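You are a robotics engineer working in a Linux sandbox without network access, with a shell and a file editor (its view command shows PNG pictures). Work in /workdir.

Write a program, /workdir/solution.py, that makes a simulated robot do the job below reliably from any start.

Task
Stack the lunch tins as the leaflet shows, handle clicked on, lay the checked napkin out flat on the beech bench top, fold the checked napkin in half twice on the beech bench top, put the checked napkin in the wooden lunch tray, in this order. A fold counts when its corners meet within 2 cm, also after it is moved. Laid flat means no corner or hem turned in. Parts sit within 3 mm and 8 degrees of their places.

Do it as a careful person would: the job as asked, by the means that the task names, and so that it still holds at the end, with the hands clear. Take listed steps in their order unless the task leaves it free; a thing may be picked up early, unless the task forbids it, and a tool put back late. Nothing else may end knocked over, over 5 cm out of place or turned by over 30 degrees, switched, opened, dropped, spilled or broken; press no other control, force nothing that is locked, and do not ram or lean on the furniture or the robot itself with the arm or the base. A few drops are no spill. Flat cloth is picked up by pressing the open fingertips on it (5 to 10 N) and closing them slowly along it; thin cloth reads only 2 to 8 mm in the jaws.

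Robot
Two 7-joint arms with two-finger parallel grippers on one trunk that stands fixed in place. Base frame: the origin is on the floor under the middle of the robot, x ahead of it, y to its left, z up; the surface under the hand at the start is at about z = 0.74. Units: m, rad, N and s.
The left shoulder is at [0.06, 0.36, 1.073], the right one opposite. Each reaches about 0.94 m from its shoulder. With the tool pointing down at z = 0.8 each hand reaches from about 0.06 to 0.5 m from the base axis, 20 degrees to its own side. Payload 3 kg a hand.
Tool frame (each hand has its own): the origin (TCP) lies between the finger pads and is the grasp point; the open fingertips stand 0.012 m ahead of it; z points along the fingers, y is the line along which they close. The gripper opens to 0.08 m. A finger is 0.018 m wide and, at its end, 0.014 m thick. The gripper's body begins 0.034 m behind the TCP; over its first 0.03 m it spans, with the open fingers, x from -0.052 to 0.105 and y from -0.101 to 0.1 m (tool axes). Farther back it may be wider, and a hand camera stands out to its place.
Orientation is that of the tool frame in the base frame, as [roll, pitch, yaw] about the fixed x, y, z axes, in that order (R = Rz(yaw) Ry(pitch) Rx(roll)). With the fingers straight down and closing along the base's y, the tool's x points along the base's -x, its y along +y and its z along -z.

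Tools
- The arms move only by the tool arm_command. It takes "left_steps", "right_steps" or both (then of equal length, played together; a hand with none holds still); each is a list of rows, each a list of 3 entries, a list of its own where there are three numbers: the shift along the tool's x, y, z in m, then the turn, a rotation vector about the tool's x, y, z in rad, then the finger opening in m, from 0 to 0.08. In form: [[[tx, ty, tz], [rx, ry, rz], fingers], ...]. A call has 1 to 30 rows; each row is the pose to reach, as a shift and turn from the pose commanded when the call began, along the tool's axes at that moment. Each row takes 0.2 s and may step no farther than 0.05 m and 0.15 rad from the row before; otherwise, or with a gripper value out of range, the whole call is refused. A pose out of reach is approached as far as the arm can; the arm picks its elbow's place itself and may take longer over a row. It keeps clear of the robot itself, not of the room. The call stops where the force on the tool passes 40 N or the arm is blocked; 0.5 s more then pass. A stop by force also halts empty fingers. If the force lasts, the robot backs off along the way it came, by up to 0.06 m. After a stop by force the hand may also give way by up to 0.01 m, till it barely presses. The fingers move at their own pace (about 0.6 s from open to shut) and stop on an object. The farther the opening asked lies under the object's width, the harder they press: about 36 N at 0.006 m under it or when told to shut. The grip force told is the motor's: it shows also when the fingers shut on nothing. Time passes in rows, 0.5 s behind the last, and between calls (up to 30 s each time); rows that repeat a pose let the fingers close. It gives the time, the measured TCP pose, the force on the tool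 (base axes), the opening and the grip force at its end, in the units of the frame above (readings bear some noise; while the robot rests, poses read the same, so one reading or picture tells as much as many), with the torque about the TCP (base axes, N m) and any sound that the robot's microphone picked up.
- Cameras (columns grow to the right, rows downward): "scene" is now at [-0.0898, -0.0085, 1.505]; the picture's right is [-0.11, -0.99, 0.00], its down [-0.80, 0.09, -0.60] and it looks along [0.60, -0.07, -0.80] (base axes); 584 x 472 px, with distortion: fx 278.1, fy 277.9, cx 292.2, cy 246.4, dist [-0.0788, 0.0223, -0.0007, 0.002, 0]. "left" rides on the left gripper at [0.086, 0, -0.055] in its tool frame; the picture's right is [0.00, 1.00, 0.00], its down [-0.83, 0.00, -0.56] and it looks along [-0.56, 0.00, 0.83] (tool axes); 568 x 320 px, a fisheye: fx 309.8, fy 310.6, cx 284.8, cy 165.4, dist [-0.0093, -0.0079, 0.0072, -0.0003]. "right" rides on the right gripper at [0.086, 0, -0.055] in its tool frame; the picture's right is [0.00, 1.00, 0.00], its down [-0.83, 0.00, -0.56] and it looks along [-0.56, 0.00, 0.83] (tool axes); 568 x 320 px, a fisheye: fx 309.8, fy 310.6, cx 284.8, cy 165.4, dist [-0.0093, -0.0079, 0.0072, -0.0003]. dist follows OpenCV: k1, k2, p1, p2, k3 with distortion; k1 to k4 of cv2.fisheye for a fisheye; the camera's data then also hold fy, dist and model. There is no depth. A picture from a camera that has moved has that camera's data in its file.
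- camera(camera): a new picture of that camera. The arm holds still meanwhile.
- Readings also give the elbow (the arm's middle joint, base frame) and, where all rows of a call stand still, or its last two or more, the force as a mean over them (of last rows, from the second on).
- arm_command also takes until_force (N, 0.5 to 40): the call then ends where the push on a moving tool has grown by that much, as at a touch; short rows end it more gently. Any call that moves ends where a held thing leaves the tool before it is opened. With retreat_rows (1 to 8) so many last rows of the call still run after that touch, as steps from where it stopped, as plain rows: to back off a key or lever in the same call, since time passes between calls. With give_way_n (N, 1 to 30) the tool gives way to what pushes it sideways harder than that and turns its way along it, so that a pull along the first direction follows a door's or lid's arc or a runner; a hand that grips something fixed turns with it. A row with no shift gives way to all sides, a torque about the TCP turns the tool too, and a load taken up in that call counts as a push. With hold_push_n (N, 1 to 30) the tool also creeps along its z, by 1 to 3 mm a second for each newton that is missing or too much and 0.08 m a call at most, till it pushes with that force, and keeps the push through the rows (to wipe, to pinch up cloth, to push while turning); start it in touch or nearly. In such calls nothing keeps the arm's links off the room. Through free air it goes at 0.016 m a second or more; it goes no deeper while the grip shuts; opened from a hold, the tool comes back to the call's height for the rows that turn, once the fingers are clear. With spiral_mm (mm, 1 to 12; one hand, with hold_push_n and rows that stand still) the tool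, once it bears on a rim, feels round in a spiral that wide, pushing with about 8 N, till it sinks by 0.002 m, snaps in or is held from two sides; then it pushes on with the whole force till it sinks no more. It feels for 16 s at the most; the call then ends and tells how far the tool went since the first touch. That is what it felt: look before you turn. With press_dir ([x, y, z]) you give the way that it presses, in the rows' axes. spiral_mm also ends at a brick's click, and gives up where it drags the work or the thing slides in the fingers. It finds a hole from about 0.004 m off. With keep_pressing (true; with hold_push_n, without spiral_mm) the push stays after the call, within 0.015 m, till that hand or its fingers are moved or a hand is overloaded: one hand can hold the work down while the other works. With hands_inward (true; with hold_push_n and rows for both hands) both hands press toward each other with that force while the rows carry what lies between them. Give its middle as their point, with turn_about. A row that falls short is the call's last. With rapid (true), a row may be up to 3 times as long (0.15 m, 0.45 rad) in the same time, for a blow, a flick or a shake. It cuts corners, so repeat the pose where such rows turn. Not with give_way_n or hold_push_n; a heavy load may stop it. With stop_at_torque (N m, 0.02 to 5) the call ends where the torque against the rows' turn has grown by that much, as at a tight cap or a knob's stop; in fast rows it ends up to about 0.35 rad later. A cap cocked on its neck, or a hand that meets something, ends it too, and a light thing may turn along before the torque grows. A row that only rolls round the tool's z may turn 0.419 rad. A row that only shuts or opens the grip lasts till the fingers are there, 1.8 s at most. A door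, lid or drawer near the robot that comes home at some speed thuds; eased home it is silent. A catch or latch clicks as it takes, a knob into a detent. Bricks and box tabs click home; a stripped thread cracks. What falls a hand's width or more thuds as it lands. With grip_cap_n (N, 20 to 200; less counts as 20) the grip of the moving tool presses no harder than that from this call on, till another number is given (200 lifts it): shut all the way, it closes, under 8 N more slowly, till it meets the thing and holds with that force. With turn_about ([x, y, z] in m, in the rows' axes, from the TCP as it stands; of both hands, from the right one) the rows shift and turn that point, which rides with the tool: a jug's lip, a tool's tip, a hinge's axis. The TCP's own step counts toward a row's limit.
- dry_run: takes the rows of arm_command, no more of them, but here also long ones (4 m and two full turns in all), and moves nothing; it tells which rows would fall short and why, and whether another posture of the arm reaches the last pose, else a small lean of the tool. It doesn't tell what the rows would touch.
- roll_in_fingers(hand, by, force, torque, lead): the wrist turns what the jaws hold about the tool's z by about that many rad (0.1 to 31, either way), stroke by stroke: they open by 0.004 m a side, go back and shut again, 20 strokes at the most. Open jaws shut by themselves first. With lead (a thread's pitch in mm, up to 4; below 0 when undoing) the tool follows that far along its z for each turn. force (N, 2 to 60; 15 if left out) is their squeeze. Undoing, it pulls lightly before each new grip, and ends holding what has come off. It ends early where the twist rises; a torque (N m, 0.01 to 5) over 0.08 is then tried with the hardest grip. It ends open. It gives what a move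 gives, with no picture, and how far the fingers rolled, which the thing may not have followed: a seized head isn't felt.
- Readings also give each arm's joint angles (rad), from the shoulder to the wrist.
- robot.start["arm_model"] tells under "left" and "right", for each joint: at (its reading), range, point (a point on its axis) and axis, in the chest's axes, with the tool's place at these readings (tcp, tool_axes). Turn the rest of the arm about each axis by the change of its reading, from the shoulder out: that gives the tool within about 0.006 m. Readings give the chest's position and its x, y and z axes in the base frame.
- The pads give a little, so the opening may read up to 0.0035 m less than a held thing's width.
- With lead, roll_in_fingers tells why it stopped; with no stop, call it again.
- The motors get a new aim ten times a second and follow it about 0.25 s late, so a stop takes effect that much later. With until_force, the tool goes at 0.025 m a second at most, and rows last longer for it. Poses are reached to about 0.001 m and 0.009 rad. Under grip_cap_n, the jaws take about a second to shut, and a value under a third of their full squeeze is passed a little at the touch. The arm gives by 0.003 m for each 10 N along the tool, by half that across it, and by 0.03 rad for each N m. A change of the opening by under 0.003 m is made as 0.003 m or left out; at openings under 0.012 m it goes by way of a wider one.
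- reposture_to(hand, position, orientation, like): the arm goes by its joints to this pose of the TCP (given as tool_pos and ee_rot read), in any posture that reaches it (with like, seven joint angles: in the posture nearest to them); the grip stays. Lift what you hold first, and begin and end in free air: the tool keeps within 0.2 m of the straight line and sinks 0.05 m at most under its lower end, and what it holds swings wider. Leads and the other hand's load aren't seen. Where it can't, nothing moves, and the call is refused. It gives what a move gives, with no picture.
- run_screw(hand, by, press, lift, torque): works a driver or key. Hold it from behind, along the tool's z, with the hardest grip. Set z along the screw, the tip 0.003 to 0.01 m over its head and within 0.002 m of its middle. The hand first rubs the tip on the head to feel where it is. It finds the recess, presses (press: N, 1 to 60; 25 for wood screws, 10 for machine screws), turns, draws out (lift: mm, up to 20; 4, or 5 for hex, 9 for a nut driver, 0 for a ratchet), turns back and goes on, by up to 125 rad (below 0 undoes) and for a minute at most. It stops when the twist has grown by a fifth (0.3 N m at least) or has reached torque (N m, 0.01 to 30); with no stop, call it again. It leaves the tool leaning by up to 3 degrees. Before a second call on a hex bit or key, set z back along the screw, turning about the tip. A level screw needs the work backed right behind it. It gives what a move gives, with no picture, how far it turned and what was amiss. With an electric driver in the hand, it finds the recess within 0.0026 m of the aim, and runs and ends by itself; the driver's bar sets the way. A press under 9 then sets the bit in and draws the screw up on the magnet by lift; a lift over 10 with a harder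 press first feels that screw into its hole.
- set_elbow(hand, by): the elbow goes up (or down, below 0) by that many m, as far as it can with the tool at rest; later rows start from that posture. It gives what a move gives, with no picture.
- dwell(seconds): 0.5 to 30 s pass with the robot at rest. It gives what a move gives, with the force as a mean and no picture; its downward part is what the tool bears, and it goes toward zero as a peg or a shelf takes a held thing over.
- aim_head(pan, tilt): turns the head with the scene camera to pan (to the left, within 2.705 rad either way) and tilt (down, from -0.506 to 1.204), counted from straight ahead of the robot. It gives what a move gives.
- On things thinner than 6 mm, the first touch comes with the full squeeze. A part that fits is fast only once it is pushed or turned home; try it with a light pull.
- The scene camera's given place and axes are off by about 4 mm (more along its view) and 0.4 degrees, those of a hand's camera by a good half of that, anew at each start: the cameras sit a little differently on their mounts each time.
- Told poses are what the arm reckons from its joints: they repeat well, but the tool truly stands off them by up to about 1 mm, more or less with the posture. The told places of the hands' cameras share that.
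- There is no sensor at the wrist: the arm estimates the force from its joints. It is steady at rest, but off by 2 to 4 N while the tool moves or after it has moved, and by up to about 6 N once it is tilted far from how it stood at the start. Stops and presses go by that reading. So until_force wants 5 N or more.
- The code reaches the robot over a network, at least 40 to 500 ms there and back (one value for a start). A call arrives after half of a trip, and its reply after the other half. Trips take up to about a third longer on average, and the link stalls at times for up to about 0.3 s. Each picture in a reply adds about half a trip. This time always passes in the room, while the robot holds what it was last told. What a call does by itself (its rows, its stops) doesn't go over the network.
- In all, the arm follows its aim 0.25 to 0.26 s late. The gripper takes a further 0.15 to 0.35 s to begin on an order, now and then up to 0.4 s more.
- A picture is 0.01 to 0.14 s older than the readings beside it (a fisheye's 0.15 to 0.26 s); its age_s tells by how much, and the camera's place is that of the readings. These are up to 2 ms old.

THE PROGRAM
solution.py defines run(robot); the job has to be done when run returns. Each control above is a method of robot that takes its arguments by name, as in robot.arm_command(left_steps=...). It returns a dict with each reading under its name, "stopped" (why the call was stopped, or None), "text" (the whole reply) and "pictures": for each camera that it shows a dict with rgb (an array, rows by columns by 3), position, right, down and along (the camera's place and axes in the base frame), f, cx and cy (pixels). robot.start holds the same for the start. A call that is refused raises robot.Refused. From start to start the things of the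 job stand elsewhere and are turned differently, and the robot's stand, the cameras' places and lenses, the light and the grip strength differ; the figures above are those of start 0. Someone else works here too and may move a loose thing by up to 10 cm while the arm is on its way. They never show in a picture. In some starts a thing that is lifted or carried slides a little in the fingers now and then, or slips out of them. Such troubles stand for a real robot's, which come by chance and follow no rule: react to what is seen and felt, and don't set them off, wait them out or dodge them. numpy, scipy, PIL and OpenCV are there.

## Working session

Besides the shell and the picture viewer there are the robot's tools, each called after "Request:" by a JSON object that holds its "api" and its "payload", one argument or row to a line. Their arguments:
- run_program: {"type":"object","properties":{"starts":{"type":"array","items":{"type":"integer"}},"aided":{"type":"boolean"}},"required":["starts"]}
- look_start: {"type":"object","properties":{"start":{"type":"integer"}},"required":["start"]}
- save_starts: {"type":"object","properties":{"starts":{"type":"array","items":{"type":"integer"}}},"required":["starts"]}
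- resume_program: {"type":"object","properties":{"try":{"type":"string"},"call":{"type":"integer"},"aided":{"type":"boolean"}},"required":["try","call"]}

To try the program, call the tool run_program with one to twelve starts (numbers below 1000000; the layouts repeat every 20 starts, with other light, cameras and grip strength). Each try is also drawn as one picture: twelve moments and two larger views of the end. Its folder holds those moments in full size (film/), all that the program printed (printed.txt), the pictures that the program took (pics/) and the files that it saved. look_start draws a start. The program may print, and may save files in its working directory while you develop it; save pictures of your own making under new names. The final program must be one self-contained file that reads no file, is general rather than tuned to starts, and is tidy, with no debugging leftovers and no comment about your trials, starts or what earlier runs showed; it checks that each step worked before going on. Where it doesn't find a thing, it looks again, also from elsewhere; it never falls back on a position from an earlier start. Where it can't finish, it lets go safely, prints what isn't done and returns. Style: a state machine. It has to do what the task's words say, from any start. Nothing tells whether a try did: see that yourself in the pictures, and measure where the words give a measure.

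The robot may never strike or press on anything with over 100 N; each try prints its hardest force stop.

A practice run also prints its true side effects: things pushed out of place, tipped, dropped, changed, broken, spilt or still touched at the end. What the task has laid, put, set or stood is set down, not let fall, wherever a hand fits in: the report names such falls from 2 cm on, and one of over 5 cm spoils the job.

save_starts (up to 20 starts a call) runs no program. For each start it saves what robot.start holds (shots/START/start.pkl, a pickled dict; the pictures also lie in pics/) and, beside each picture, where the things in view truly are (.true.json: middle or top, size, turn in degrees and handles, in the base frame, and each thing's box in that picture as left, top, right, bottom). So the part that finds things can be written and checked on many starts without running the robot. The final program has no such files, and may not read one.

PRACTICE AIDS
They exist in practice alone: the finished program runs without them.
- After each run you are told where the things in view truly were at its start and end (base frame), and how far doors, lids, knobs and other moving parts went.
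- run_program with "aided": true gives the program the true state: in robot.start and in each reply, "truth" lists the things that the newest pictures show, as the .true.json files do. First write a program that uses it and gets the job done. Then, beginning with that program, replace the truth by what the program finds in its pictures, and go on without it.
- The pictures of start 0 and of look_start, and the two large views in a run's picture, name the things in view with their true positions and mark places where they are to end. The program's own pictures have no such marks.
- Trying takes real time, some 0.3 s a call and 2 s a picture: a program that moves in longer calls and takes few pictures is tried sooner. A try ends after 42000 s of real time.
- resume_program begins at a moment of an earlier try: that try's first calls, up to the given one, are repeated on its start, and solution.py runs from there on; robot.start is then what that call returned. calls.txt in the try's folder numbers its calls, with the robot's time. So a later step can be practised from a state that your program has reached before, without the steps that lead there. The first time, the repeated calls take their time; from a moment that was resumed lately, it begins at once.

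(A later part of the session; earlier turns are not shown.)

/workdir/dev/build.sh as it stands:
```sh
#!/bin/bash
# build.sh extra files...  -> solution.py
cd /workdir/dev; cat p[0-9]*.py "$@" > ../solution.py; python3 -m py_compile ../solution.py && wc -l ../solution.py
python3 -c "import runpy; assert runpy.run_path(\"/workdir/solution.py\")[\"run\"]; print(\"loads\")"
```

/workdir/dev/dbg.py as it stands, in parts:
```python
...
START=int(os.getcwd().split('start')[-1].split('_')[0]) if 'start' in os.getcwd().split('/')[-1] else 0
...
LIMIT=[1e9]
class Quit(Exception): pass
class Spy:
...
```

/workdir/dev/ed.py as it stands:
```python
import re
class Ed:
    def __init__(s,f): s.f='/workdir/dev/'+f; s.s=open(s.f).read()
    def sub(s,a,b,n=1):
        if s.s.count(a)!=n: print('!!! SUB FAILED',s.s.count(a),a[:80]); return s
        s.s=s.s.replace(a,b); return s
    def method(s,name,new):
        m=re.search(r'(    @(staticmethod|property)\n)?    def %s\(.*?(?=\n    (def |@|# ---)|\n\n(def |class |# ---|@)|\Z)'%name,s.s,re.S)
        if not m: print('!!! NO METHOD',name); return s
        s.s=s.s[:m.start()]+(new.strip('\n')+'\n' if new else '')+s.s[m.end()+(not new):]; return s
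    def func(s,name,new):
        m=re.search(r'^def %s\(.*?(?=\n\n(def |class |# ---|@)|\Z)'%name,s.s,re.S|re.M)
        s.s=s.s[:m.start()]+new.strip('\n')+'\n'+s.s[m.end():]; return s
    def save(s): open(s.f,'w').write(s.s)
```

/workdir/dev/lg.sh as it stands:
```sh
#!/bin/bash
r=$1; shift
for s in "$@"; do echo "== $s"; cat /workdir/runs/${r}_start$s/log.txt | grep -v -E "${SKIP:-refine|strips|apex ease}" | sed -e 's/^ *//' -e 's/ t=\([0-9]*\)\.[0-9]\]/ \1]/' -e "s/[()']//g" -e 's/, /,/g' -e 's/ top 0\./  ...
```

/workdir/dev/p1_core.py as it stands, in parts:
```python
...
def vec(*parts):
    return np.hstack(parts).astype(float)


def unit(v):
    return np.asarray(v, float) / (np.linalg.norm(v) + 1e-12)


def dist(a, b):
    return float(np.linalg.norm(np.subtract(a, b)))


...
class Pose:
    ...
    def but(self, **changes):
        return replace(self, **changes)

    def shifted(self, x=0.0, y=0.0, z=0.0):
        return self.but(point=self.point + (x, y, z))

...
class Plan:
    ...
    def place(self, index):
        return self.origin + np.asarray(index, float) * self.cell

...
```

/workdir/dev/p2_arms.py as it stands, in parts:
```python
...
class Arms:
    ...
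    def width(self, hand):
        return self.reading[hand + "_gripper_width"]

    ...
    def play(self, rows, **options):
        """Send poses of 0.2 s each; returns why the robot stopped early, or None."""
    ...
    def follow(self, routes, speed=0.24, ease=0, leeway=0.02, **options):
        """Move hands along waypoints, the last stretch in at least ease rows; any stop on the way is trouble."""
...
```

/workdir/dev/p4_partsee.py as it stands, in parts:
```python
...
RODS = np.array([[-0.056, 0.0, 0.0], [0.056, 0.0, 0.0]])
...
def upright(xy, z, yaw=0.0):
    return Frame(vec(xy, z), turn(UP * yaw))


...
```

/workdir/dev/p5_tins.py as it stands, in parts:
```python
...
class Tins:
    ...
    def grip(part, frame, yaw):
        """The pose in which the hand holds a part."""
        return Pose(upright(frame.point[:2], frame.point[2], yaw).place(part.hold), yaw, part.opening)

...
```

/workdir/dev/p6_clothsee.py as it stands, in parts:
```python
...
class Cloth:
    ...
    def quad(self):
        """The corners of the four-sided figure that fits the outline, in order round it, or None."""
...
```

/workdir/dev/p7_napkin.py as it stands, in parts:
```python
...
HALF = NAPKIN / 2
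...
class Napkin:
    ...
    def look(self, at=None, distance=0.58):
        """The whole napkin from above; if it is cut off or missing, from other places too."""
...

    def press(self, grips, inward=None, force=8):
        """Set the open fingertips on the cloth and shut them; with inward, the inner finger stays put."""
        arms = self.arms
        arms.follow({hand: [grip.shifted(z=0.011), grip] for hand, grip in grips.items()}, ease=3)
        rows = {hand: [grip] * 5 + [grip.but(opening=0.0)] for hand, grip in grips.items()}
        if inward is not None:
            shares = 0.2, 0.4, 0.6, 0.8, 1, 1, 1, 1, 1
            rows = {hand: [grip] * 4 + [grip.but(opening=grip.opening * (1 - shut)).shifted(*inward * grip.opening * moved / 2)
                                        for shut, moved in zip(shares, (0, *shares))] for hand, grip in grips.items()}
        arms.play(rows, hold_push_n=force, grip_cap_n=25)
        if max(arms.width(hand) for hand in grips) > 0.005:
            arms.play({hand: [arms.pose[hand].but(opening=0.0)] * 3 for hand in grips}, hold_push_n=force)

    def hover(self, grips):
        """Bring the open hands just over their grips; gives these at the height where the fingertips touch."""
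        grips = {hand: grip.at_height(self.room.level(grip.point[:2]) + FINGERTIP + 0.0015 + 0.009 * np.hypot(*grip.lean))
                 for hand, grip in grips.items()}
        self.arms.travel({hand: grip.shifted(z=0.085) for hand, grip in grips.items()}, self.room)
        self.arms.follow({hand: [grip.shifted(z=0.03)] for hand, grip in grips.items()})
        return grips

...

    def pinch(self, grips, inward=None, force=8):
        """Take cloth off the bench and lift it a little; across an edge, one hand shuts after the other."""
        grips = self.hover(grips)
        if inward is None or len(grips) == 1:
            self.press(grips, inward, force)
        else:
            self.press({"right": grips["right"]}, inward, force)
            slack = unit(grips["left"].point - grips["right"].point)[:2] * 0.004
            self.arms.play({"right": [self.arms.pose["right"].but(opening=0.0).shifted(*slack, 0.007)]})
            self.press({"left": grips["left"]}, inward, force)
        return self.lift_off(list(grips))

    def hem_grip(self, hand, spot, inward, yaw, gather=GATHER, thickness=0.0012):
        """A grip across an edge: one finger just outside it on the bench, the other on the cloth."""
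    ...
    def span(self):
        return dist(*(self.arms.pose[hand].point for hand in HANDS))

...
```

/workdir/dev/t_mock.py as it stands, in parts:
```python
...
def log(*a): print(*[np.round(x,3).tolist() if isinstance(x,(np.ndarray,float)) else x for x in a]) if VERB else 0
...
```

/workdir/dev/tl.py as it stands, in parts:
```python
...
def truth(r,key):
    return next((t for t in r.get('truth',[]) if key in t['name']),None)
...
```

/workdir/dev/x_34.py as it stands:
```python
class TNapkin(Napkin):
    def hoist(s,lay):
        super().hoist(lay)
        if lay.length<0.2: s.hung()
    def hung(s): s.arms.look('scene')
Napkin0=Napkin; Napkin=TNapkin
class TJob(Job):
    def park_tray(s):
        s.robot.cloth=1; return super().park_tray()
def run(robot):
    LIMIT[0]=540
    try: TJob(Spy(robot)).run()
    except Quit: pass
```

```bash
cd /workdir/dev; python3 - <<'E'
from ed import Ed
e=Ed('p7_napkin.py')
e.method('press','''
    def press(self, grips, inward=None, force=8):
        """Set the open fingertips on the cloth and shut them; with inward, in small steps while the inner finger stays put."""
        arms = self.arms
        arms.follow({hand: [grip.shifted(z=0.011), grip] for hand, grip in grips.items()}, ease=3)
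        rows = {hand: [grip] * 5 + [grip.but(opening=0.0)] for hand, grip in grips.items()}
        if inward is not None:
            wide = next(iter(grips.values())).opening
            openings = self.openings(wide)
            rows = {hand: [grip] * 4 + [grip.but(opening=opening).shifted(*inward * (wide - max(before, 0.003)) / 2)
                                        for opening, before in zip(openings, (wide, *openings))] for hand, grip in grips.items()}
        arms.play(rows, hold_push_n=force, grip_cap_n=25)
        if max(arms.width(hand) for hand in grips) > 0.006:
            arms.play({hand: [arms.pose[hand].but(opening=0.0)] * 3 for hand in grips}, hold_push_n=force)

    def openings(self, wide):
        return vec(np.repeat(np.linspace(wide, 0.0125, 9)[1:], 2), np.zeros(6))
''')
e.method('pinch','''
    def pinch(self, grips, inward=None, force=8):
        """Take cloth off the bench and lift it a little; across a long edge, one hand shuts after the other."""
        grips = self.hover(grips)
        if inward is not None and len(grips) == 2 and self.span() > HALF:
            self.press({"right": grips["right"]}, inward, force)
            slack = unit(grips["left"].point - grips["right"].point)[:2] * 0.004
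            self.arms.play({"right": [self.arms.pose["right"].but(opening=0.0).shifted(*slack, 0.007)]})
            self.press({"left": grips["left"]}, inward, force)
        else:
            self.press(grips, inward, force)
        return self.lift_off(list(grips))
''')
e.save()
E
cat > x_54.py <<'E'
class XNapkin(TNapkin):
    def openings(s,wide):
        if START%2 and wide<0.047: return wide*vec(.8,.6,.4,.2,0,0,0,0,0)
        return super().openings(wide)
    def lift_off(s,hands):
        close=len(hands)==2 and s.span()<0.2 and s.quad is not None and s.arms.robot.stage=='fill_tray'
        if close: s.tucked()
        ok=super().lift_off(hands)
        if len(hands)==2: log('  lifted',[round(s.arms.width(h)*1000,1) for h in hands])
        if close: s.tucked()
        return ok
    def tucked(s): s.arms.look('right')
    def spy(s,hand):
        s.n=getattr(s,'n',0)+1
        if s.n%3==0: s.arms.look(hand)
    def folded(s,length,width):
        try: return super().folded(length,width)
        except Trouble:
            cloth=s.look(distance=0.22+0.75*length); quad=cloth.quad()
            if quad is None or abs(cloth.area/(length*width)-1)>0.15: raise
            if dist(quad[0],quad[1])<dist(quad[1],quad[2]): quad=np.roll(quad,1,0)
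            s.quad=quad; log('GO ON'); return cloth
Napkin=XNapkin
class XJob(TJob):
    def stack_tins(s):
        c=s.robot.truth['green lunch carrier']; b=upright(c['centre'][:2],.752,np.radians(c['yaw']))
        s.room.posts=np.vstack([s.room.posts]+[vec(e[:2],.008,.914) for e in b.place(RODS)]+[vec(b.point[:2],.048,.917)])
        s.napkin=Napkin(s.arms,s.room); s.robot.stage=''
        return 'park_tray'
    def fill_tray(s):
        s.robot.stage='fill_tray'; super().fill_tray(); raise Quit()
    def recover(s,state):
        if state in ('fold_twice','fill_tray','check'): raise Quit()
        super().recover(state)
def run(robot):
    LIMIT[0]=380
    try: XJob(Spy(robot)).run()
    except Quit: pass
E
python3 t_mock.py 0,5; ./build.sh dbg.py x_34.py x_54.py
```

```text
0 ok 77 200 cpu 4
5 ok 77 201 cpu 6
2113 ../solution.py
loads
```

Request:
{"api": "run_program", "payload": {
  "starts": [2,123,125,126,128,133,135,110,9,116,117,118],
  "aided": true
}}

```text
start 2: the program ran to its end; ended at 257 s after 115 calls; force stops 0; side effects: none; picture: runs/054_start2/film.png
truly, at the start (base frame, m): green lunch carrier middle [0.475, 0.181, 0.831], turned -91.0 degrees; yellow enamel tin middle [0.452, 0.345, 0.774], turned -91.0 degrees; red enamel tin middle [0.582, 0.343, 0.774], turned -91.0 degrees; white enamel lid middle [0.605, 0.179, 0.767], turned -91.0 degrees; wooden carrier handle middle [0.705, 0.379, 0.76], turned -100.0 degrees; checked napkin middle [0.599, -0.127, 0.767], its own corners [[0.626, -0.131, 0.741], [0.565, -0.235, 0.741], [0.661, -0.127, 0.769], [0.559, 0.03, 0.774]], 19% lying open; beech bench top top [0.73, -0.13, 0.74], turned -90.0 degrees; lunch tray top [0.516, -0.381, 0.745], turned -73.0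 degrees; wooden lunch tray middle [0.516, -0.381, 0.755], turned -73.0 degrees; brown prep board middle [0.546, 0.262, 0.746], turned -91.0 degrees; lunch tins leaflet middle [0.883, 0.221, 0.873], turned -104.0 degrees
truly, at the end (base frame, m): green lunch carrier middle [0.475, 0.181, 0.831], turned -91.0 degrees; yellow enamel tin middle [0.452, 0.345, 0.774], turned -91.0 degrees; red enamel tin middle [0.582, 0.343, 0.774], turned -91.0 degrees; white enamel lid middle [0.605, 0.179, 0.767], turned -91.0 degrees; wooden carrier handle middle [0.705, 0.379, 0.76], turned -100.0 degrees; checked napkin middle [0.524, -0.361, 0.747], its own corners [[0.577, -0.26, 0.749], [0.584, -0.262, 0.748], [0.574, -0.253, 0.75], [0.575, -0.252, 0.746]], 27% lying open; beech bench top top [0.73, -0.13, 0.74], turned -90.0 degrees; lunch tray top [0.51, -0.366, 0.745], turned -70.0 degrees; wooden lunch tray middle [0.51, -0.366, 0.755], turned -70.0 degrees; brown prep board middle [0.546, 0.262, 0.746], turned -91.0 degrees; oblong dish middle [0.76, -0.56, 0.75], turned -90.0 degrees; olive soap middle [0.84, -0.56, 0.754], turned -90.0 degrees

start 123: the program ran to its end; ended at 173 s after 88 calls; force stops 0; side effects: none; picture: runs/054_start123/film.png
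truly, at the start (base frame, m): green lunch carrier middle [0.406, 0.277, 0.831], turned -100.0 degrees; yellow enamel tin middle [0.41, 0.442, 0.774], turned -100.0 degrees; red enamel tin middle [0.538, 0.42, 0.774], turned -100.0 degrees; white enamel lid middle [0.534, 0.254, 0.767], turned -100.0 degrees; wooden carrier handle middle [0.632, 0.397, 0.76], turned -100.0 degrees; checked napkin middle [0.54, -0.031, 0.77], its own corners [[0.574, -0.049, 0.741], [0.527, -0.156, 0.741], [0.601, -0.035, 0.786], [0.466, 0.106, 0.768]], 20% lying open; beech bench top top [0.68, -0.03, 0.74], turned -90.0 degrees; lunch tray top [0.459, -0.394, 0.745], turned -98.0 degrees; brown prep board middle [0.489, 0.345, 0.746], turned -100.0 degrees; wooden lunch tray middle [0.459, -0.394, 0.755], turned -98.0 degrees; oblong dish middle [0.71, -0.46, 0.75], turned -90.0 degrees; olive soap middle [0.79, -0.46, 0.754], turned -90.0 degrees
truly, at the end (base frame, m): green lunch carrier middle [0.406, 0.277, 0.831], turned -100.0 degrees; yellow enamel tin middle [0.41, 0.442, 0.774], turned -100.0 degrees; red enamel tin middle [0.538, 0.42, 0.774], turned -100.0 degrees; white enamel lid middle [0.534, 0.254, 0.767], turned -100.0 degrees; wooden carrier handle middle [0.632, 0.397, 0.76], turned -100.0 degrees; checked napkin middle [0.577, -0.099, 0.742], its own corners [[0.518, 0.088, 0.75], [0.754, -0.175, 0.742], [0.757, -0.179, 0.741], [0.519, 0.082, 0.747]], 52% lying open; beech bench top top [0.68, -0.03, 0.74], turned -90.0 degrees; lunch tray top [0.464, -0.487, 0.745], turned -90.0 degrees; wooden lunch tray middle [0.464, -0.487, 0.755], turned -90.0 degrees; oblong dish middle [0.71, -0.46, 0.75], turned -90.0 degrees; lunch tins leaflet middle [0.916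, 0.236, 0.873], turned -101.0 degrees; olive soap middle [0.79, -0.46, 0.754], turned -90.0 degrees; brown prep board middle [0.489, 0.345, 0.746], turned -100.0 degrees
fold_twice: a hand fell short

start 125: the program ran to its end; ended at 244 s after 112 calls; force stops 0; side effects: none; picture: runs/054_start125/film.png
truly, at the start (base frame, m): green lunch carrier middle [0.426, 0.211, 0.831], turned -89.0 degrees; yellow enamel tin middle [0.399, 0.375, 0.774], turned -89.0 degrees; red enamel tin middle [0.529, 0.377, 0.774], turned -89.0 degrees; white enamel lid middle [0.556, 0.213, 0.767], turned -89.0 degrees; wooden carrier handle middle [0.647, 0.412, 0.76], turned -82.0 degrees; checked napkin middle [0.54, -0.081, 0.77], its own corners [[0.574, -0.099, 0.741], [0.527, -0.206, 0.741], [0.601, -0.085, 0.786], [0.466, 0.056, 0.768]], 20% lying open; beech bench top top [0.68, -0.08, 0.74], turned -90.0 degrees; lunch tray top [0.482, -0.365, 0.745], turned -80.0 degrees; lunch tins leaflet middle [0.9, 0.24, 0.873], turned -95.0 degrees; brown prep board middle [0.495, 0.294, 0.746], turned -89.0 degrees; wooden lunch tray middle [0.482, -0.365, 0.755], turned -80.0 degrees; oblong dish middle [0.71, -0.51, 0.75], turned -90.0 degrees
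truly, at the end (base frame, m): green lunch carrier middle [0.426, 0.211, 0.831], turned -89.0 degrees; yellow enamel tin middle [0.399, 0.375, 0.774], turned -89.0 degrees; red enamel tin middle [0.529, 0.377, 0.774], turned -89.0 degrees; white enamel lid middle [0.556, 0.213, 0.767], turned -89.0 degrees; wooden carrier handle middle [0.647, 0.412, 0.76], turned -82.0 degrees; checked napkin middle [0.471, -0.388, 0.75], its own corners [[0.536, -0.291, 0.749], [0.539, -0.294, 0.749], [0.555, -0.313, 0.749], [0.554, -0.305, 0.746]], 25% lying open; beech bench top top [0.68, -0.08, 0.74], turned -90.0 degrees; lunch tray top [0.468, -0.384, 0.745], turned -78.0 degrees; wooden lunch tray middle [0.468, -0.384, 0.755], turned -78.0 degrees; brown prep board middle [0.495, 0.294, 0.746], turned -89.0 degrees; oblong dish middle [0.71, -0.51, 0.75], turned -90.0 degrees; olive soap middle [0.79, -0.51, 0.754], turned -90.0 degrees

start 126: the program ran to its end; ended at 232 s after 105 calls; force stops 0; side effects: lunch napkin is still touched; picture: runs/054_start126/film.png
truly, at the start (base frame, m): green lunch carrier middle [0.408, 0.323, 0.831], turned -96.0 degrees; yellow enamel tin middle [0.402, 0.488, 0.774], turned -96.0 degrees; red enamel tin middle [0.531, 0.474, 0.774], turned -96.0 degrees; white enamel lid middle [0.537, 0.308, 0.767], turned -96.0 degrees; wooden carrier handle middle [0.626, 0.456, 0.76], turned -96.0 degrees; checked napkin middle [0.54, 0.019, 0.77], its own corners [[0.574, 0.001, 0.741], [0.527, -0.106, 0.741], [0.601, 0.015, 0.786], [0.466, 0.156, 0.768]], 20% lying open; beech bench top top [0.68, 0.02, 0.74], turned -90.0 degrees; lunch tray top [0.461, -0.256, 0.745], turned -106.0 degrees; brown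 prep board middle [0.487, 0.396, 0.746], turned -96.0 degrees; wooden lunch tray middle [0.461, -0.256, 0.755], turned -106.0 degrees; oblong dish middle [0.71, -0.41, 0.75], turned -90.0 degrees; olive soap middle [0.79, -0.41, 0.754], turned -90.0 degrees
truly, at the end (base frame, m): green lunch carrier middle [0.408, 0.323, 0.831], turned -96.0 degrees; yellow enamel tin middle [0.402, 0.488, 0.774], turned -96.0 degrees; red enamel tin middle [0.531, 0.474, 0.774], turned -96.0 degrees; white enamel lid middle [0.537, 0.308, 0.767], turned -96.0 degrees; checked napkin middle [0.644, -0.398, 0.814], its own corners [[0.614, -0.354, 0.741], [0.595, -0.333, 0.741], [0.664, -0.358, 0.741], [0.649, -0.366, 0.741]], 12% lying open; beech bench top top [0.68, 0.02, 0.74], turned -90.0 degrees; lunch tray top [0.451, -0.398, 0.745], turned -79.0 degrees; oblong dish middle [0.71, -0.41, 0.75], turned -90.0 degrees; olive soap middle [0.79, -0.41, 0.754], turned -90.0 degrees; wooden lunch tray middle [0.451, -0.398, 0.755], turned -79.0 degrees
fill_tray: stopped in row 16 (left hand): the held thing left the tool; the comma

start 128: the program ran to its end; ended at 287 s after 135 calls; force stops 0; side effects: none; picture: runs/054_start128/film.png
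truly, at the start (base frame, m): green lunch carrier middle [0.478, 0.193, 0.831], turned -96.0 degrees; yellow enamel tin middle [0.47, 0.358, 0.774], turned -96.0 degrees; red enamel tin middle [0.599, 0.345, 0.774], turned -96.0 degrees; white enamel lid middle [0.608, 0.18, 0.767], turned -96.0 degrees; wooden carrier handle middle [0.695, 0.328, 0.76], turned -96.0 degrees; checked napkin middle [0.59, -0.131, 0.77], its own corners [[0.624, -0.149, 0.741], [0.577, -0.256, 0.741], [0.651, -0.135, 0.786], [0.516, 0.006, 0.768]], 20% lying open; beech bench top top [0.73, -0.13, 0.74], turned -90.0 degrees; lunch tray top [0.497, -0.469, 0.745], turned -92.0 degrees; brown prep board middle [0.556, 0.267, 0.746], turned -96.0 degrees; wooden lunch tray middle [0.497, -0.469, 0.755], turned -92.0 degrees; lunch tins leaflet middle [0.958, 0.166, 0.873], turned -90.0 degrees; oblong dish middle [0.76, -0.56, 0.75], turned -90.0 degrees
truly, at the end (base frame, m): green lunch carrier middle [0.478, 0.193, 0.831], turned -96.0 degrees; yellow enamel tin middle [0.47, 0.358, 0.774], turned -96.0 degrees; red enamel tin middle [0.599, 0.345, 0.774], turned -96.0 degrees; white enamel lid middle [0.608, 0.18, 0.767], turned -96.0 degrees; wooden carrier handle middle [0.695, 0.328, 0.76], turned -96.0 degrees; checked napkin middle [0.51, -0.373, 0.748], its own corners [[0.526, -0.254, 0.746], [0.562, -0.274, 0.761], [0.586, -0.283, 0.758], [0.527, -0.257, 0.747]], 28% lying open; beech bench top top [0.73, -0.13, 0.74], turned -90.0 degrees; lunch tray top [0.496, -0.382, 0.745], turned -69.0 degrees; wooden lunch tray middle [0.496, -0.382, 0.755], turned -69.0 degrees; brown prep board middle [0.556, 0.267, 0.746], turned -96.0 degrees; oblong dish middle [0.76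, -0.56, 0.75], turned -90.0 degrees; olive soap middle [0.84, -0.56, 0.754], turned -90.0 degrees
fill_tray: the fold is not neat

start 133: the program ran to its end; ended at 381 s after 193 calls; force stops 2, the hardest at 57 N; side effects: none; picture: runs/054_start133/film.png
truly, at the start (base frame, m): green lunch carrier middle [0.367, 0.26, 0.831], turned -93.0 degrees; yellow enamel tin middle [0.352, 0.425, 0.774], turned -93.0 degrees; red enamel tin middle [0.481, 0.418, 0.774], turned -93.0 degrees; white enamel lid middle [0.497, 0.253, 0.767], turned -93.0 degrees; wooden carrier handle middle [0.578, 0.406, 0.76], turned -93.0 degrees; checked napkin middle [0.49, -0.081, 0.77], its own corners [[0.524, -0.099, 0.741], [0.477, -0.206, 0.741], [0.551, -0.085, 0.786], [0.416, 0.056, 0.768]], 20% lying open; beech bench top top [0.63, -0.08, 0.74], turned -90.0 degrees; lunch tray top [0.4, -0.443, 0.745], turned -86.0 degrees; brown prep board middle [0.442, 0.338, 0.746], turned -93.0 degrees; wooden lunch tray middle [0.4, -0.443, 0.755], turned -86.0 degrees; lunch tins leaflet middle [0.807, 0.283, 0.873], turned -93.0 degrees; oblong dish middle [0.66, -0.51, 0.75], turned -90.0 degrees
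truly, at the end (base frame, m): green lunch carrier middle [0.367, 0.26, 0.831], turned -93.0 degrees; yellow enamel tin middle [0.352, 0.425, 0.774], turned -93.0 degrees; red enamel tin middle [0.481, 0.418, 0.774], turned -93.0 degrees; white enamel lid middle [0.497, 0.253, 0.767], turned -93.0 degrees; wooden carrier handle middle [0.578, 0.406, 0.76], turned -93.0 degrees; checked napkin middle [0.532, -0.071, 0.742], its own corners [[0.64, -0.031, 0.749], [0.636, -0.028, 0.741], [0.643, -0.031, 0.741], [0.644, -0.031, 0.746]], 26% lying open; beech bench top top [0.63, -0.08, 0.74], turned -90.0 degrees; lunch tray top [0.435, -0.365, 0.745], turned -90.0 degrees; wooden lunch tray middle [0.435, -0.365, 0.755], turned -90.0 degrees; brown prep board middle [0.442, 0.338, 0.746], turned -93.0 degrees; lunch tins leaflet middle [0.807, 0.283, 0.873], turned -93.0 degrees
time limit

start 135: the program ran to its end; ended at 216 s after 112 calls; force stops 0; side effects: none; picture: runs/054_start135/film.png
truly, at the start (base frame, m): green lunch carrier middle [0.38, 0.333, 0.831], turned -92.0 degrees; yellow enamel tin middle [0.361, 0.497, 0.774], turned -92.0 degrees; red enamel tin middle [0.491, 0.493, 0.774], turned -92.0 degrees; white enamel lid middle [0.51, 0.328, 0.767], turned -92.0 degrees; wooden carrier handle middle [0.588, 0.482, 0.76], turned -92.0 degrees; checked napkin middle [0.49, 0.019, 0.77], its own corners [[0.524, 0.001, 0.741], [0.477, -0.106, 0.741], [0.551, 0.015, 0.786], [0.416, 0.156, 0.768]], 20% lying open; beech bench top top [0.63, 0.02, 0.74], turned -90.0 degrees; lunch tray top [0.432, -0.259, 0.745], turned -76.0 degrees; brown prep board middle [0.453, 0.412, 0.746], turned -92.0 degrees; lunch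 tins leaflet middle [0.822, 0.376, 0.873], turned -81.0 degrees; wooden lunch tray middle [0.432, -0.259, 0.755], turned -76.0 degrees
truly, at the end (base frame, m): green lunch carrier middle [0.38, 0.333, 0.831], turned -92.0 degrees; yellow enamel tin middle [0.361, 0.497, 0.774], turned -92.0 degrees; red enamel tin middle [0.491, 0.493, 0.774], turned -92.0 degrees; white enamel lid middle [0.51, 0.328, 0.767], turned -92.0 degrees; wooden carrier handle middle [0.588, 0.482, 0.76], turned -92.0 degrees; checked napkin middle [0.445, -0.387, 0.748], its own corners [[0.499, -0.288, 0.758], [0.501, -0.293, 0.757], [0.519, -0.287, 0.746], [0.512, -0.285, 0.746]], 27% lying open; beech bench top top [0.63, 0.02, 0.74], turned -90.0 degrees; lunch tray top [0.434, -0.391, 0.745], turned -79.0 degrees; wooden lunch tray middle [0.434, -0.391, 0.755], turned -79.0 degrees; oblong dish middle [0.66, -0.41, 0.75], turned -90.0 degrees; brown prep board middle [0.453, 0.412, 0.746], turned -92.0 degrees; olive soap middle [0.74, -0.41, 0.754], turned -90.0 degrees

start 110: the program ran to its end; ended at 231 s after 115 calls; force stops 0; side effects: none; picture: runs/054_start110/film.png
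truly, at the start (base frame, m): green lunch carrier middle [0.339, 0.278, 0.831], turned -87.0 degrees; yellow enamel tin middle [0.305, 0.441, 0.774], turned -87.0 degrees; red enamel tin middle [0.435, 0.448, 0.774], turned -87.0 degrees; white enamel lid middle [0.468, 0.285, 0.767], turned -87.0 degrees; wooden carrier handle middle [0.554, 0.426, 0.76], turned -92.0 degrees; checked napkin middle [0.44, -0.031, 0.77], its own corners [[0.474, -0.049, 0.741], [0.427, -0.156, 0.741], [0.501, -0.035, 0.786], [0.366, 0.106, 0.768]], 20% lying open; beech bench top top [0.58, -0.03, 0.74], turned -90.0 degrees; lunch tray top [0.359, -0.342, 0.745], turned -98.0 degrees; brown prep board middle [0.404, 0.364, 0.746], turned -87.0 degrees; wooden lunch tray middle [0.359, -0.342, 0.755], turned -98.0 degrees; lunch tins leaflet middle [0.776, 0.318, 0.873], turned -79.0 degrees; oblong dish middle [0.61, -0.46, 0.75], turned -90.0 degrees; olive soap middle [0.69, -0.46, 0.754], turned -90.0 degrees
truly, at the end (base frame, m): green lunch carrier middle [0.339, 0.278, 0.831], turned -87.0 degrees; yellow enamel tin middle [0.305, 0.441, 0.774], turned -87.0 degrees; red enamel tin middle [0.435, 0.448, 0.774], turned -87.0 degrees; white enamel lid middle [0.468, 0.285, 0.767], turned -87.0 degrees; wooden carrier handle middle [0.554, 0.426, 0.76], turned -92.0 degrees; checked napkin middle [0.453, -0.385, 0.752], its own corners [[0.555, -0.377, 0.781], [0.531, -0.297, 0.756], [0.522, -0.285, 0.746], [0.559, -0.395, 0.785]], 29% lying open; beech bench top top [0.58, -0.03, 0.74], turned -90.0 degrees; lunch tray top [0.435, -0.364, 0.745], turned -90.0 degrees; wooden lunch tray middle [0.435, -0.364, 0.755], turned -90.0 degrees; oblong dish middle [0.61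, -0.46, 0.75], turned -90.0 degrees; olive soap middle [0.69, -0.46, 0.754], turned -90.0 degrees; brown prep board middle [0.404, 0.364, 0.746], turned -87.0 degrees; lunch tins leaflet middle [0.776, 0.318, 0.873], turned -79.0 degrees
fill_tray: the fold is not neat

start 9: the program ran to its end; ended at 269 s after 129 calls; force stops 0; side effects: none; picture: runs/054_start9/film.png
truly, at the start (base frame, m): green lunch carrier middle [0.504, 0.162, 0.831], turned -74.0 degrees; yellow enamel tin middle [0.435, 0.313, 0.774], turned -74.0 degrees; red enamel tin middle [0.559, 0.349, 0.774], turned -74.0 degrees; white enamel lid middle [0.629, 0.199, 0.767], turned -74.0 degrees; wooden carrier handle middle [0.654, 0.37, 0.76], turned -74.0 degrees; checked napkin middle [0.59, -0.131, 0.77], its own corners [[0.624, -0.149, 0.741], [0.577, -0.256, 0.741], [0.651, -0.135, 0.786], [0.516, 0.006, 0.768]], 20% lying open; beech bench top top [0.73, -0.13, 0.74], turned -90.0 degrees; lunch tray top [0.511, -0.401, 0.745], turned -96.0 degrees; brown prep board middle [0.549, 0.261, 0.746], turned -74.0 degrees; wooden lunch tray middle [0.511, -0.401, 0.755], turned -96.0 degrees; lunch tins leaflet middle [0.944, 0.223, 0.873], turned -77.0 degrees; oblong dish middle [0.76, -0.56, 0.75], turned -90.0 degrees; olive soap middle [0.84, -0.56, 0.754], turned -90.0 degrees
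truly, at the end (base frame, m): green lunch carrier middle [0.504, 0.162, 0.831], turned -74.0 degrees; yellow enamel tin middle [0.435, 0.313, 0.774], turned -74.0 degrees; red enamel tin middle [0.559, 0.349, 0.774], turned -74.0 degrees; white enamel lid middle [0.629, 0.199, 0.767], turned -74.0 degrees; wooden carrier handle middle [0.654, 0.37, 0.76], turned -74.0 degrees; checked napkin middle [0.521, -0.378, 0.748], its own corners [[0.583, -0.279, 0.746], [0.566, -0.274, 0.746], [0.581, -0.276, 0.753], [0.584, -0.283, 0.747]], 26% lying open; beech bench top top [0.73, -0.13, 0.74], turned -90.0 degrees; lunch tray top [0.51, -0.367, 0.745], turned -70.0 degrees; wooden lunch tray middle [0.51, -0.367, 0.755], turned -70.0 degrees; brown prep board middle [0.549, 0.261, 0.746], turned -74.0 degrees; oblong dish middle [0.76, -0.56, 0.75], turned -90.0 degrees; olive soap middle [0.84, -0.56, 0.754], turned -90.0 degrees

start 116: the program ran to its end; ended at 291 s after 131 calls; force stops 0; side effects: none; picture: runs/054_start116/film.png
truly, at the start (base frame, m): green lunch carrier middle [0.47, 0.163, 0.831], turned -89.0 degrees; yellow enamel tin middle [0.442, 0.326, 0.774], turned -89.0 degrees; red enamel tin middle [0.572, 0.328, 0.774], turned -89.0 degrees; white enamel lid middle [0.6, 0.165, 0.767], turned -89.0 degrees; wooden carrier handle middle [0.669, 0.323, 0.76], turned -89.0 degrees; checked napkin middle [0.603, -0.111, 0.766], its own corners [[0.625, -0.138, 0.741], [0.563, -0.227, 0.743], [0.643, -0.166, 0.746], [0.608, 0.007, 0.741]], 18% lying open; beech bench top top [0.73, -0.13, 0.74], turned -90.0 degrees; lunch tray top [0.524, -0.388, 0.745], turned -66.0 degrees; brown prep board middle [0.538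, 0.246, 0.746], turned -89.0 degrees; wooden lunch tray middle [0.524, -0.388, 0.755], turned -66.0 degrees; lunch tins leaflet middle [0.966, 0.115, 0.873], turned -81.0 degrees
truly, at the end (base frame, m): green lunch carrier middle [0.47, 0.163, 0.831], turned -89.0 degrees; yellow enamel tin middle [0.442, 0.326, 0.774], turned -89.0 degrees; red enamel tin middle [0.572, 0.328, 0.774], turned -89.0 degrees; white enamel lid middle [0.6, 0.165, 0.767], turned -89.0 degrees; wooden carrier handle middle [0.669, 0.323, 0.76], turned -89.0 degrees; checked napkin middle [0.492, -0.354, 0.75], its own corners [[0.555, -0.252, 0.754], [0.587, -0.294, 0.746], [0.587, -0.306, 0.746], [0.566, -0.261, 0.746]], 26% lying open; beech bench top top [0.73, -0.13, 0.74], turned -90.0 degrees; lunch tray top [0.48, -0.333, 0.745], turned -78.0 degrees; wooden lunch tray middle [0.48, -0.333, 0.755], turned -78.0 degrees; brown prep board middle [0.538, 0.246, 0.746], turned -89.0 degrees; oblong dish middle [0.76, -0.56, 0.75], turned -90.0 degrees

start 117: the program ran to its end; ended at 258 s after 126 calls; force stops 0; side effects: none; picture: runs/054_start117/film.png
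truly, at the start (base frame, m): green lunch carrier middle [0.475, 0.208, 0.831], turned -90.0 degrees; yellow enamel tin middle [0.45, 0.372, 0.774], turned -90.0 degrees; red enamel tin middle [0.58, 0.372, 0.774], turned -90.0 degrees; white enamel lid middle [0.605, 0.208, 0.767], turned -90.0 degrees; wooden carrier handle middle [0.71, 0.435, 0.759], turned -6.0 degrees; checked napkin middle [0.589, -0.078, 0.769], its own corners [[0.627, -0.094, 0.741], [0.568, -0.186, 0.74], [0.641, -0.068, 0.795], [0.518, 0.058, 0.772]], 19% lying open; beech bench top top [0.73, -0.08, 0.74], turned -90.0 degrees; lunch tray top [0.522, -0.345, 0.745], turned -65.0 degrees; brown prep board middle [0.545, 0.29, 0.746], turned -90.0 degrees; wooden lunch tray middle [0.522, -0.345, 0.755], turned -65.0 degrees; lunch tins leaflet middle [0.956, 0.276, 0.873], turned -85.0 degrees; oblong dish middle [0.76, -0.51, 0.75], turned -90.0 degrees; olive soap middle [0.84, -0.51, 0.754], turned -90.0 degrees
truly, at the end (base frame, m): green lunch carrier middle [0.475, 0.208, 0.831], turned -90.0 degrees; yellow enamel tin middle [0.45, 0.372, 0.774], turned -90.0 degrees; red enamel tin middle [0.58, 0.372, 0.774], turned -90.0 degrees; white enamel lid middle [0.605, 0.208, 0.767], turned -90.0 degrees; wooden carrier handle middle [0.71, 0.435, 0.759], turned -6.0 degrees; checked napkin middle [0.452, -0.052, 0.743], its own corners [[0.5, 0.052, 0.741], [0.526, 0.028, 0.741], [0.554, 0.02, 0.746], [0.507, 0.049, 0.741]], 28% lying open; beech bench top top [0.73, -0.08, 0.74], turned -90.0 degrees; lunch tray top [0.513, -0.518, 0.745], turned -90.0 degrees; brown prep board middle [0.545, 0.29, 0.746], turned -90.0 degrees
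fold_twice: the fold is not neat

start 118: the program ran to its end; ended at 186 s after 88 calls; force stops 0; side effects: none; picture: runs/054_start118/film.png
truly, at the start (base frame, m): green lunch carrier middle [0.38, 0.133, 0.831], turned -99.0 degrees; yellow enamel tin middle [0.38, 0.299, 0.774], turned -99.0 degrees; red enamel tin middle [0.508, 0.279, 0.774], turned -99.0 degrees; white enamel lid middle [0.508, 0.113, 0.767], turned -99.0 degrees; wooden carrier handle middle [0.603, 0.257, 0.76], turned -99.0 degrees; checked napkin middle [0.49, -0.181, 0.77], its own corners [[0.524, -0.199, 0.741], [0.477, -0.306, 0.741], [0.551, -0.185, 0.786], [0.416, -0.044, 0.768]], 20% lying open; beech bench top top [0.63, -0.18, 0.74], turned -90.0 degrees; lunch tray top [0.387, -0.536, 0.745], turned -95.0 degrees; brown prep board middle [0.461, 0.203, 0.746], turned -99.0 degrees; wooden lunch tray middle [0.387, -0.536, 0.755], turned -95.0 degrees
truly, at the end (base frame, m): green lunch carrier middle [0.38, 0.133, 0.831], turned -99.0 degrees; yellow enamel tin middle [0.38, 0.299, 0.774], turned -99.0 degrees; red enamel tin middle [0.508, 0.279, 0.774], turned -99.0 degrees; white enamel lid middle [0.508, 0.113, 0.767], turned -99.0 degrees; wooden carrier handle middle [0.603, 0.257, 0.76], turned -99.0 degrees; checked napkin middle [0.645, -0.162, 0.749], its own corners [[0.648, -0.013, 0.741], [0.762, -0.257, 0.753], [0.714, -0.078, 0.755], [0.621, -0.014, 0.741]], 36% lying open; beech bench top top [0.63, -0.18, 0.74], turned -90.0 degrees; lunch tray top [0.417, -0.648, 0.745], turned -90.0 degrees; brown prep board middle [0.461, 0.203, 0.746], turned -99.0 degrees; lunch tins leaflet middle [0.874, 0.17, 0.873], turned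 -93.0 degrees
fold_twice: the fold is not neat
```

```bash
cd /workdir/dev; cat > f2.sh <<'E'
#!/bin/bash
# f2.sh RUN starts: compact log from fold_once on
r=$1; shift
for s in "$@"; do W=170 ./lg.sh $r $s | awk '/^==/{print} /## fold_once/{f=1} f' | grep -v -E "^(plan|tray|border|## (park|fetch))|locate|on_border|close_look" | sed -e 's/ open 0\.[0-9]*//' -e 's/\^[0-9]* //' ; done
E
chmod +x f2.sh; ./f2.sh 054 2 125 126 128 133 135
```

```text
== 2
## fold_once 123.9
[57 t=138] press [l,2.3,13.6,14,r,1.9,13.3,9]
lifted [2.3,1.9]
[60 142] hung [[861,-159,6],[839,-177,6],[604,73,6],[615,93,6]] P22,28
[65 153] folded [[768,-243,1],[765,-242,0],[528,11,0],[527,17,7]] P3,9
folded [-4,1,5,3] 1.0221
## fold_twice 153.5
hem left 0
[72 t=170] press [l,34.6,15.7,8,r,2.7,14.8,10]
jaws [3.8,2.7] left
lifted [3.8,2.7]
[76 176] spy [[704,-225,1],[704,-226,0],[543,-49,0],[542,-45,7]] P1,8
[78 181] hung [[732,51,10],[727,45,4],[723,45,11],[707,39,12]] S27
[84 194] folded [[603,27,3],[604,26,2],[595,22,2],[588,25,0]] S16
folded [3,2,5,6] 1.0558
## fill_tray 212.0
[94 216] folded [[603,27,3],[604,26,2],[595,22,2],[588,25,0]] S16
folded [3,2,4,6] 1.0573
[101 t=234] press [l,10.3,17.0,2,r,11.0,15.5,2]
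[101 234] stopped in row 20 left hand: the held thing left the tool; the commanded pose is now the
[102 t=237] press [l,3.8,16.4,8,r,3.0,15.0,8]
[103 236] tucked [[603,24,3],[610,25,1],[600,22,2],[593,25,0]] S17
lifted [3.4,2.7]
[105 238] tucked [[599,19,3],[606,19,2],[597,19,2],[589,22,0]] S17
[107 242] hung [[684,-225,6],[675,-232,0],[672,-220,4],[649,-230,1]] S35
[113 254] folded [[577,-260,8],[584,-262,7],[574,-253,9],[575,-252,5]] S13
folded [9,0,4,17] 1.0949
GO ON
== 125
## fold_once 108.3
[56 t=123] press [l,2.0,13.6,9,r,2.0,13.1,8]
lifted [2.0,2.0]
[59 127] hung [[843,-100,5],[837,-98,7],[557,101,9],[572,126,5]] P6,29
[64 141] folded [[763,-194,3],[763,-198,3],[489,32,0],[493,34,1]] P4,4
folded [0,0,5,2] 1.0243
## fold_twice 141.0
hem left -3
[71 t=158] press [l,35.4,15.9,7,r,2.0,14.7,9]
jaws [3.2,2.0] left
lifted [3.2,2.0]
[75 164] spy [[700,-187,3],[700,-188,3],[512,-28,0],[514,-27,1]] P1,2
[77 169] hung [[678,17,9],[680,11,7],[672,9,6],[652,6,7]] S28
[83 183] folded [[553,-12,5],[554,-14,4],[558,-18,2],[552,-17,0]] S8
folded [4,0,4,7] 1.0507
## fill_tray 200.7
[93 205] folded [[553,-12,5],[554,-14,4],[558,-18,2],[552,-17,0]] S8
folded [4,0,4,7] 1.054
[100 t=222] press [l,14.5,16.0,2,r,10.4,15.4,2]
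[100 222] stopped in row 20 right hand: the held thing left the tool; the commanded pose is now th
[101 t=224] press [l,12.8,15.4,8,r,2.6,14.9,6]
[102 224] tucked [[555,-16,5],[557,-17,4],[559,-18,2],[554,-17,0]] S5
lifted [12.5,2.6]
[104 226] tucked [[546,-20,5],[548,-21,4],[550,-22,2],[544,-21,0]] S6
[106 230] hung [[655,-264,22],[657,-268,20],[647,-291,0],[624,-280,0]] S41
[112 243] folded [[536,-291,8],[539,-294,8],[555,-313,8],[554,-305,5]] S29
folded [5,-1,8,4] 1.0521
== 126
## fold_once 112.4
[56 t=125] press [l,2.2,13.7,9,r,2.0,13.2,7]
lifted [2.2,2.0]
[59 130] hung [[296,-26,3],[299,-22,6],[550,207,8],[575,189,6]] P5,30
[64 142] folded [[367,-112,0],[366,-108,1],[635,117,10],[637,119,0]] P4,10
folded [0,1,-2,0] 1.0065
## fold_twice 142.0
hem left 4
[71 t=158] press [l,35.4,15.9,8,r,2.9,15.1,8]
jaws [4.0,2.9] left
lifted [4.2,2.9]
[75 164] spy [[429,-97,0],[430,-95,0],[618,55,10],[619,59,0]] P2,10
[77 168] hung [[744,113,3],[744,116,10],[763,116,15],[745,114,5]] S22
[83 180] folded [[633,116,0],[626,119,0],[628,117,12],[630,119,0]] S13
folded [2,1,3,0] 1.0338
## fill_tray 195.6
[93 200] folded [[633,116,0],[626,119,0],[628,117,12],[630,119,0]] S13
folded [2,1,3,0] 1.0356
[100 t=224] press [l,13.9,16.7,7,r,4.0,17.2,8]
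[101 t=225] press [l,13.9,16.6,8,r,4.0,17.1,8]
[102 225] tucked [[638,113,0],[631,117,0],[631,111,11],[636,114,0]] S13
lifted [13.4,2.6]
[104 227] tucked [[636,106,0],[629,110,0],[626,100,12],[634,104,1]] S16
[105 231] stopped in row 16 left hand: the held thing left the tool; the commanded pose is now the
TROUBLE stopped in row 16 left hand: the held thing left the tool; the commanded pose is now the measured  []
== 128
## fold_once 153.8
[74 t=168] press [l,2.0,13.7,10,r,2.0,13.3,9]
lifted [2.0,2.0]
[77 172] hung [[562,50,4],[832,-165,5],[827,-186,9],[561,47,7]] P4,21
[82 184] folded [[495,-26,0],[761,-252,12],[765,-262,0],[494,-31,0]] P5,16
folded [-1,0,5,4] 1.0237
## fold_twice 184.4
hem left -5
[89 t=202] press [l,36.2,16.0,8,r,3.6,15.2,6]
jaws [3.2,3.6] left
lifted [3.2,3.6]
[93 209] spy [[520,-88,1],[697,-249,13],[707,-270,0],[519,-92,0]] P4,26
[95 213] hung [[617,73,17],[654,81,17],[640,57,0],[623,70,17]] S37
[101 227] folded [[474,16,0],[506,13,13],[531,14,0],[479,13,0]] S57
folded [7,5,9,20] 1.127
GO ON
## fill_tray 245.7
[113 250] folded [[474,16,0],[506,13,13],[531,14,0],[479,13,0]] S57
folded [7,6,9,20] 1.136
GO ON
[122 t=268] press [l,2.8,16.5,7,r,4.0,15.1,9]
[123 268] tucked [[473,23,0],[502,20,13],[530,25,0],[478,21,0]] S57
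lifted [2.8,3.4]
[125 270] tucked [[466,16,0],[495,14,14],[523,19,0],[470,14,0]] S57
[127 273] hung [[656,-222,18],[693,-236,20],[667,-248,0],[661,-222,23]] S39
[133 285] folded [[526,-254,5],[562,-274,20],[586,-283,17],[527,-257,6]] S67
folded [2,5,12,28] 1.1614
TROUBLE the fold is not neat []
== 133
## fold_once 294.5
[151 t=306] press [l,2.2,13.9,11,r,2.0,13.6,12]
lifted [2.2,2.0]
[154 309] hung [[832,-110,9],[565,111,8],[561,114,5],[828,-112,5]] P5,6
[159 320] folded [[760,-194,5],[494,29,2],[490,34,0],[763,-198,1]] P6,6
folded [-2,4,10,5] 1.0427
## fold_twice 320.8
hem left -2
[166 t=336] press [l,34.6,15.9,8,r,3.1,15.1,8]
jaws [3.8,3.0] left
lifted [3.8,3.0]
[170 342] spy [[698,-185,6],[516,-31,3],[514,-26,0],[702,-186,1]] P6,6
[172 345] hung [[750,-91,12],[724,-79,14],[725,-82,6],[747,-91,6]] S28
[178 355] folded [[640,-31,8],[636,-28,0],[643,-31,0],[644,-31,5]] S9
folded [6,5,7,7] 1.0849
## fill_tray 370.4
[188 374] folded [[640,-31,8],[636,-28,0],[643,-31,0],[644,-31,5]] S9
folded [6,4,7,7] 1.0865
== 135
## fold_once 96.6
[56 t=109] press [l,1.9,13.1,11,r,2.2,13.9,9]
lifted [1.9,2.2]
[59 113] hung [[853,16,9],[833,1,13],[555,212,4],[565,220,8]] P13,25
[64 124] folded [[760,-91,11],[757,-92,9],[486,134,0],[486,131,11]] P3,11
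folded [-2,0,3,2] 1.0205
## fold_twice 124.2
hem left -7
[71 t=138] press [l,35.5,15.0,8,r,3.7,15.5,9]
jaws [3.7,3.7] left
lifted [3.7,3.7]
[75 144] spy [[698,-85,11],[696,-85,9],[509,74,0],[507,70,11]] P2,11
[77 148] hung [[763,124,10],[758,115,10],[737,120,4],[731,117,7]] S32
[83 160] folded [[630,125,14],[628,122,11],[632,121,0],[627,122,0]] S14
folded [4,4,4,5] 1.0664
## fill_tray 174.6
[93 179] folded [[630,125,14],[628,122,11],[632,121,0],[627,122,0]] S14
folded [5,4,5,5] 1.0713
[100 t=196] press [l,13.7,16.0,8,r,2.6,15.7,7]
[101 t=197] press [l,13.7,15.9,8,r,2.6,15.7,8]
[102 197] tucked [[633,121,13],[633,119,11],[637,121,0],[632,121,0]] S13
lifted [3.0,2.6]
[104 198] tucked [[603,130,10],[608,124,10],[622,125,0],[617,126,0]] S22
[106 203] hung [[628,-266,23],[628,-279,17],[615,-276,0],[583,-283,1]] S52
[112 216] folded [[499,-288,17],[501,-293,16],[519,-287,5],[512,-285,5]] S23
folded [6,2,7,6] 1.0719
```

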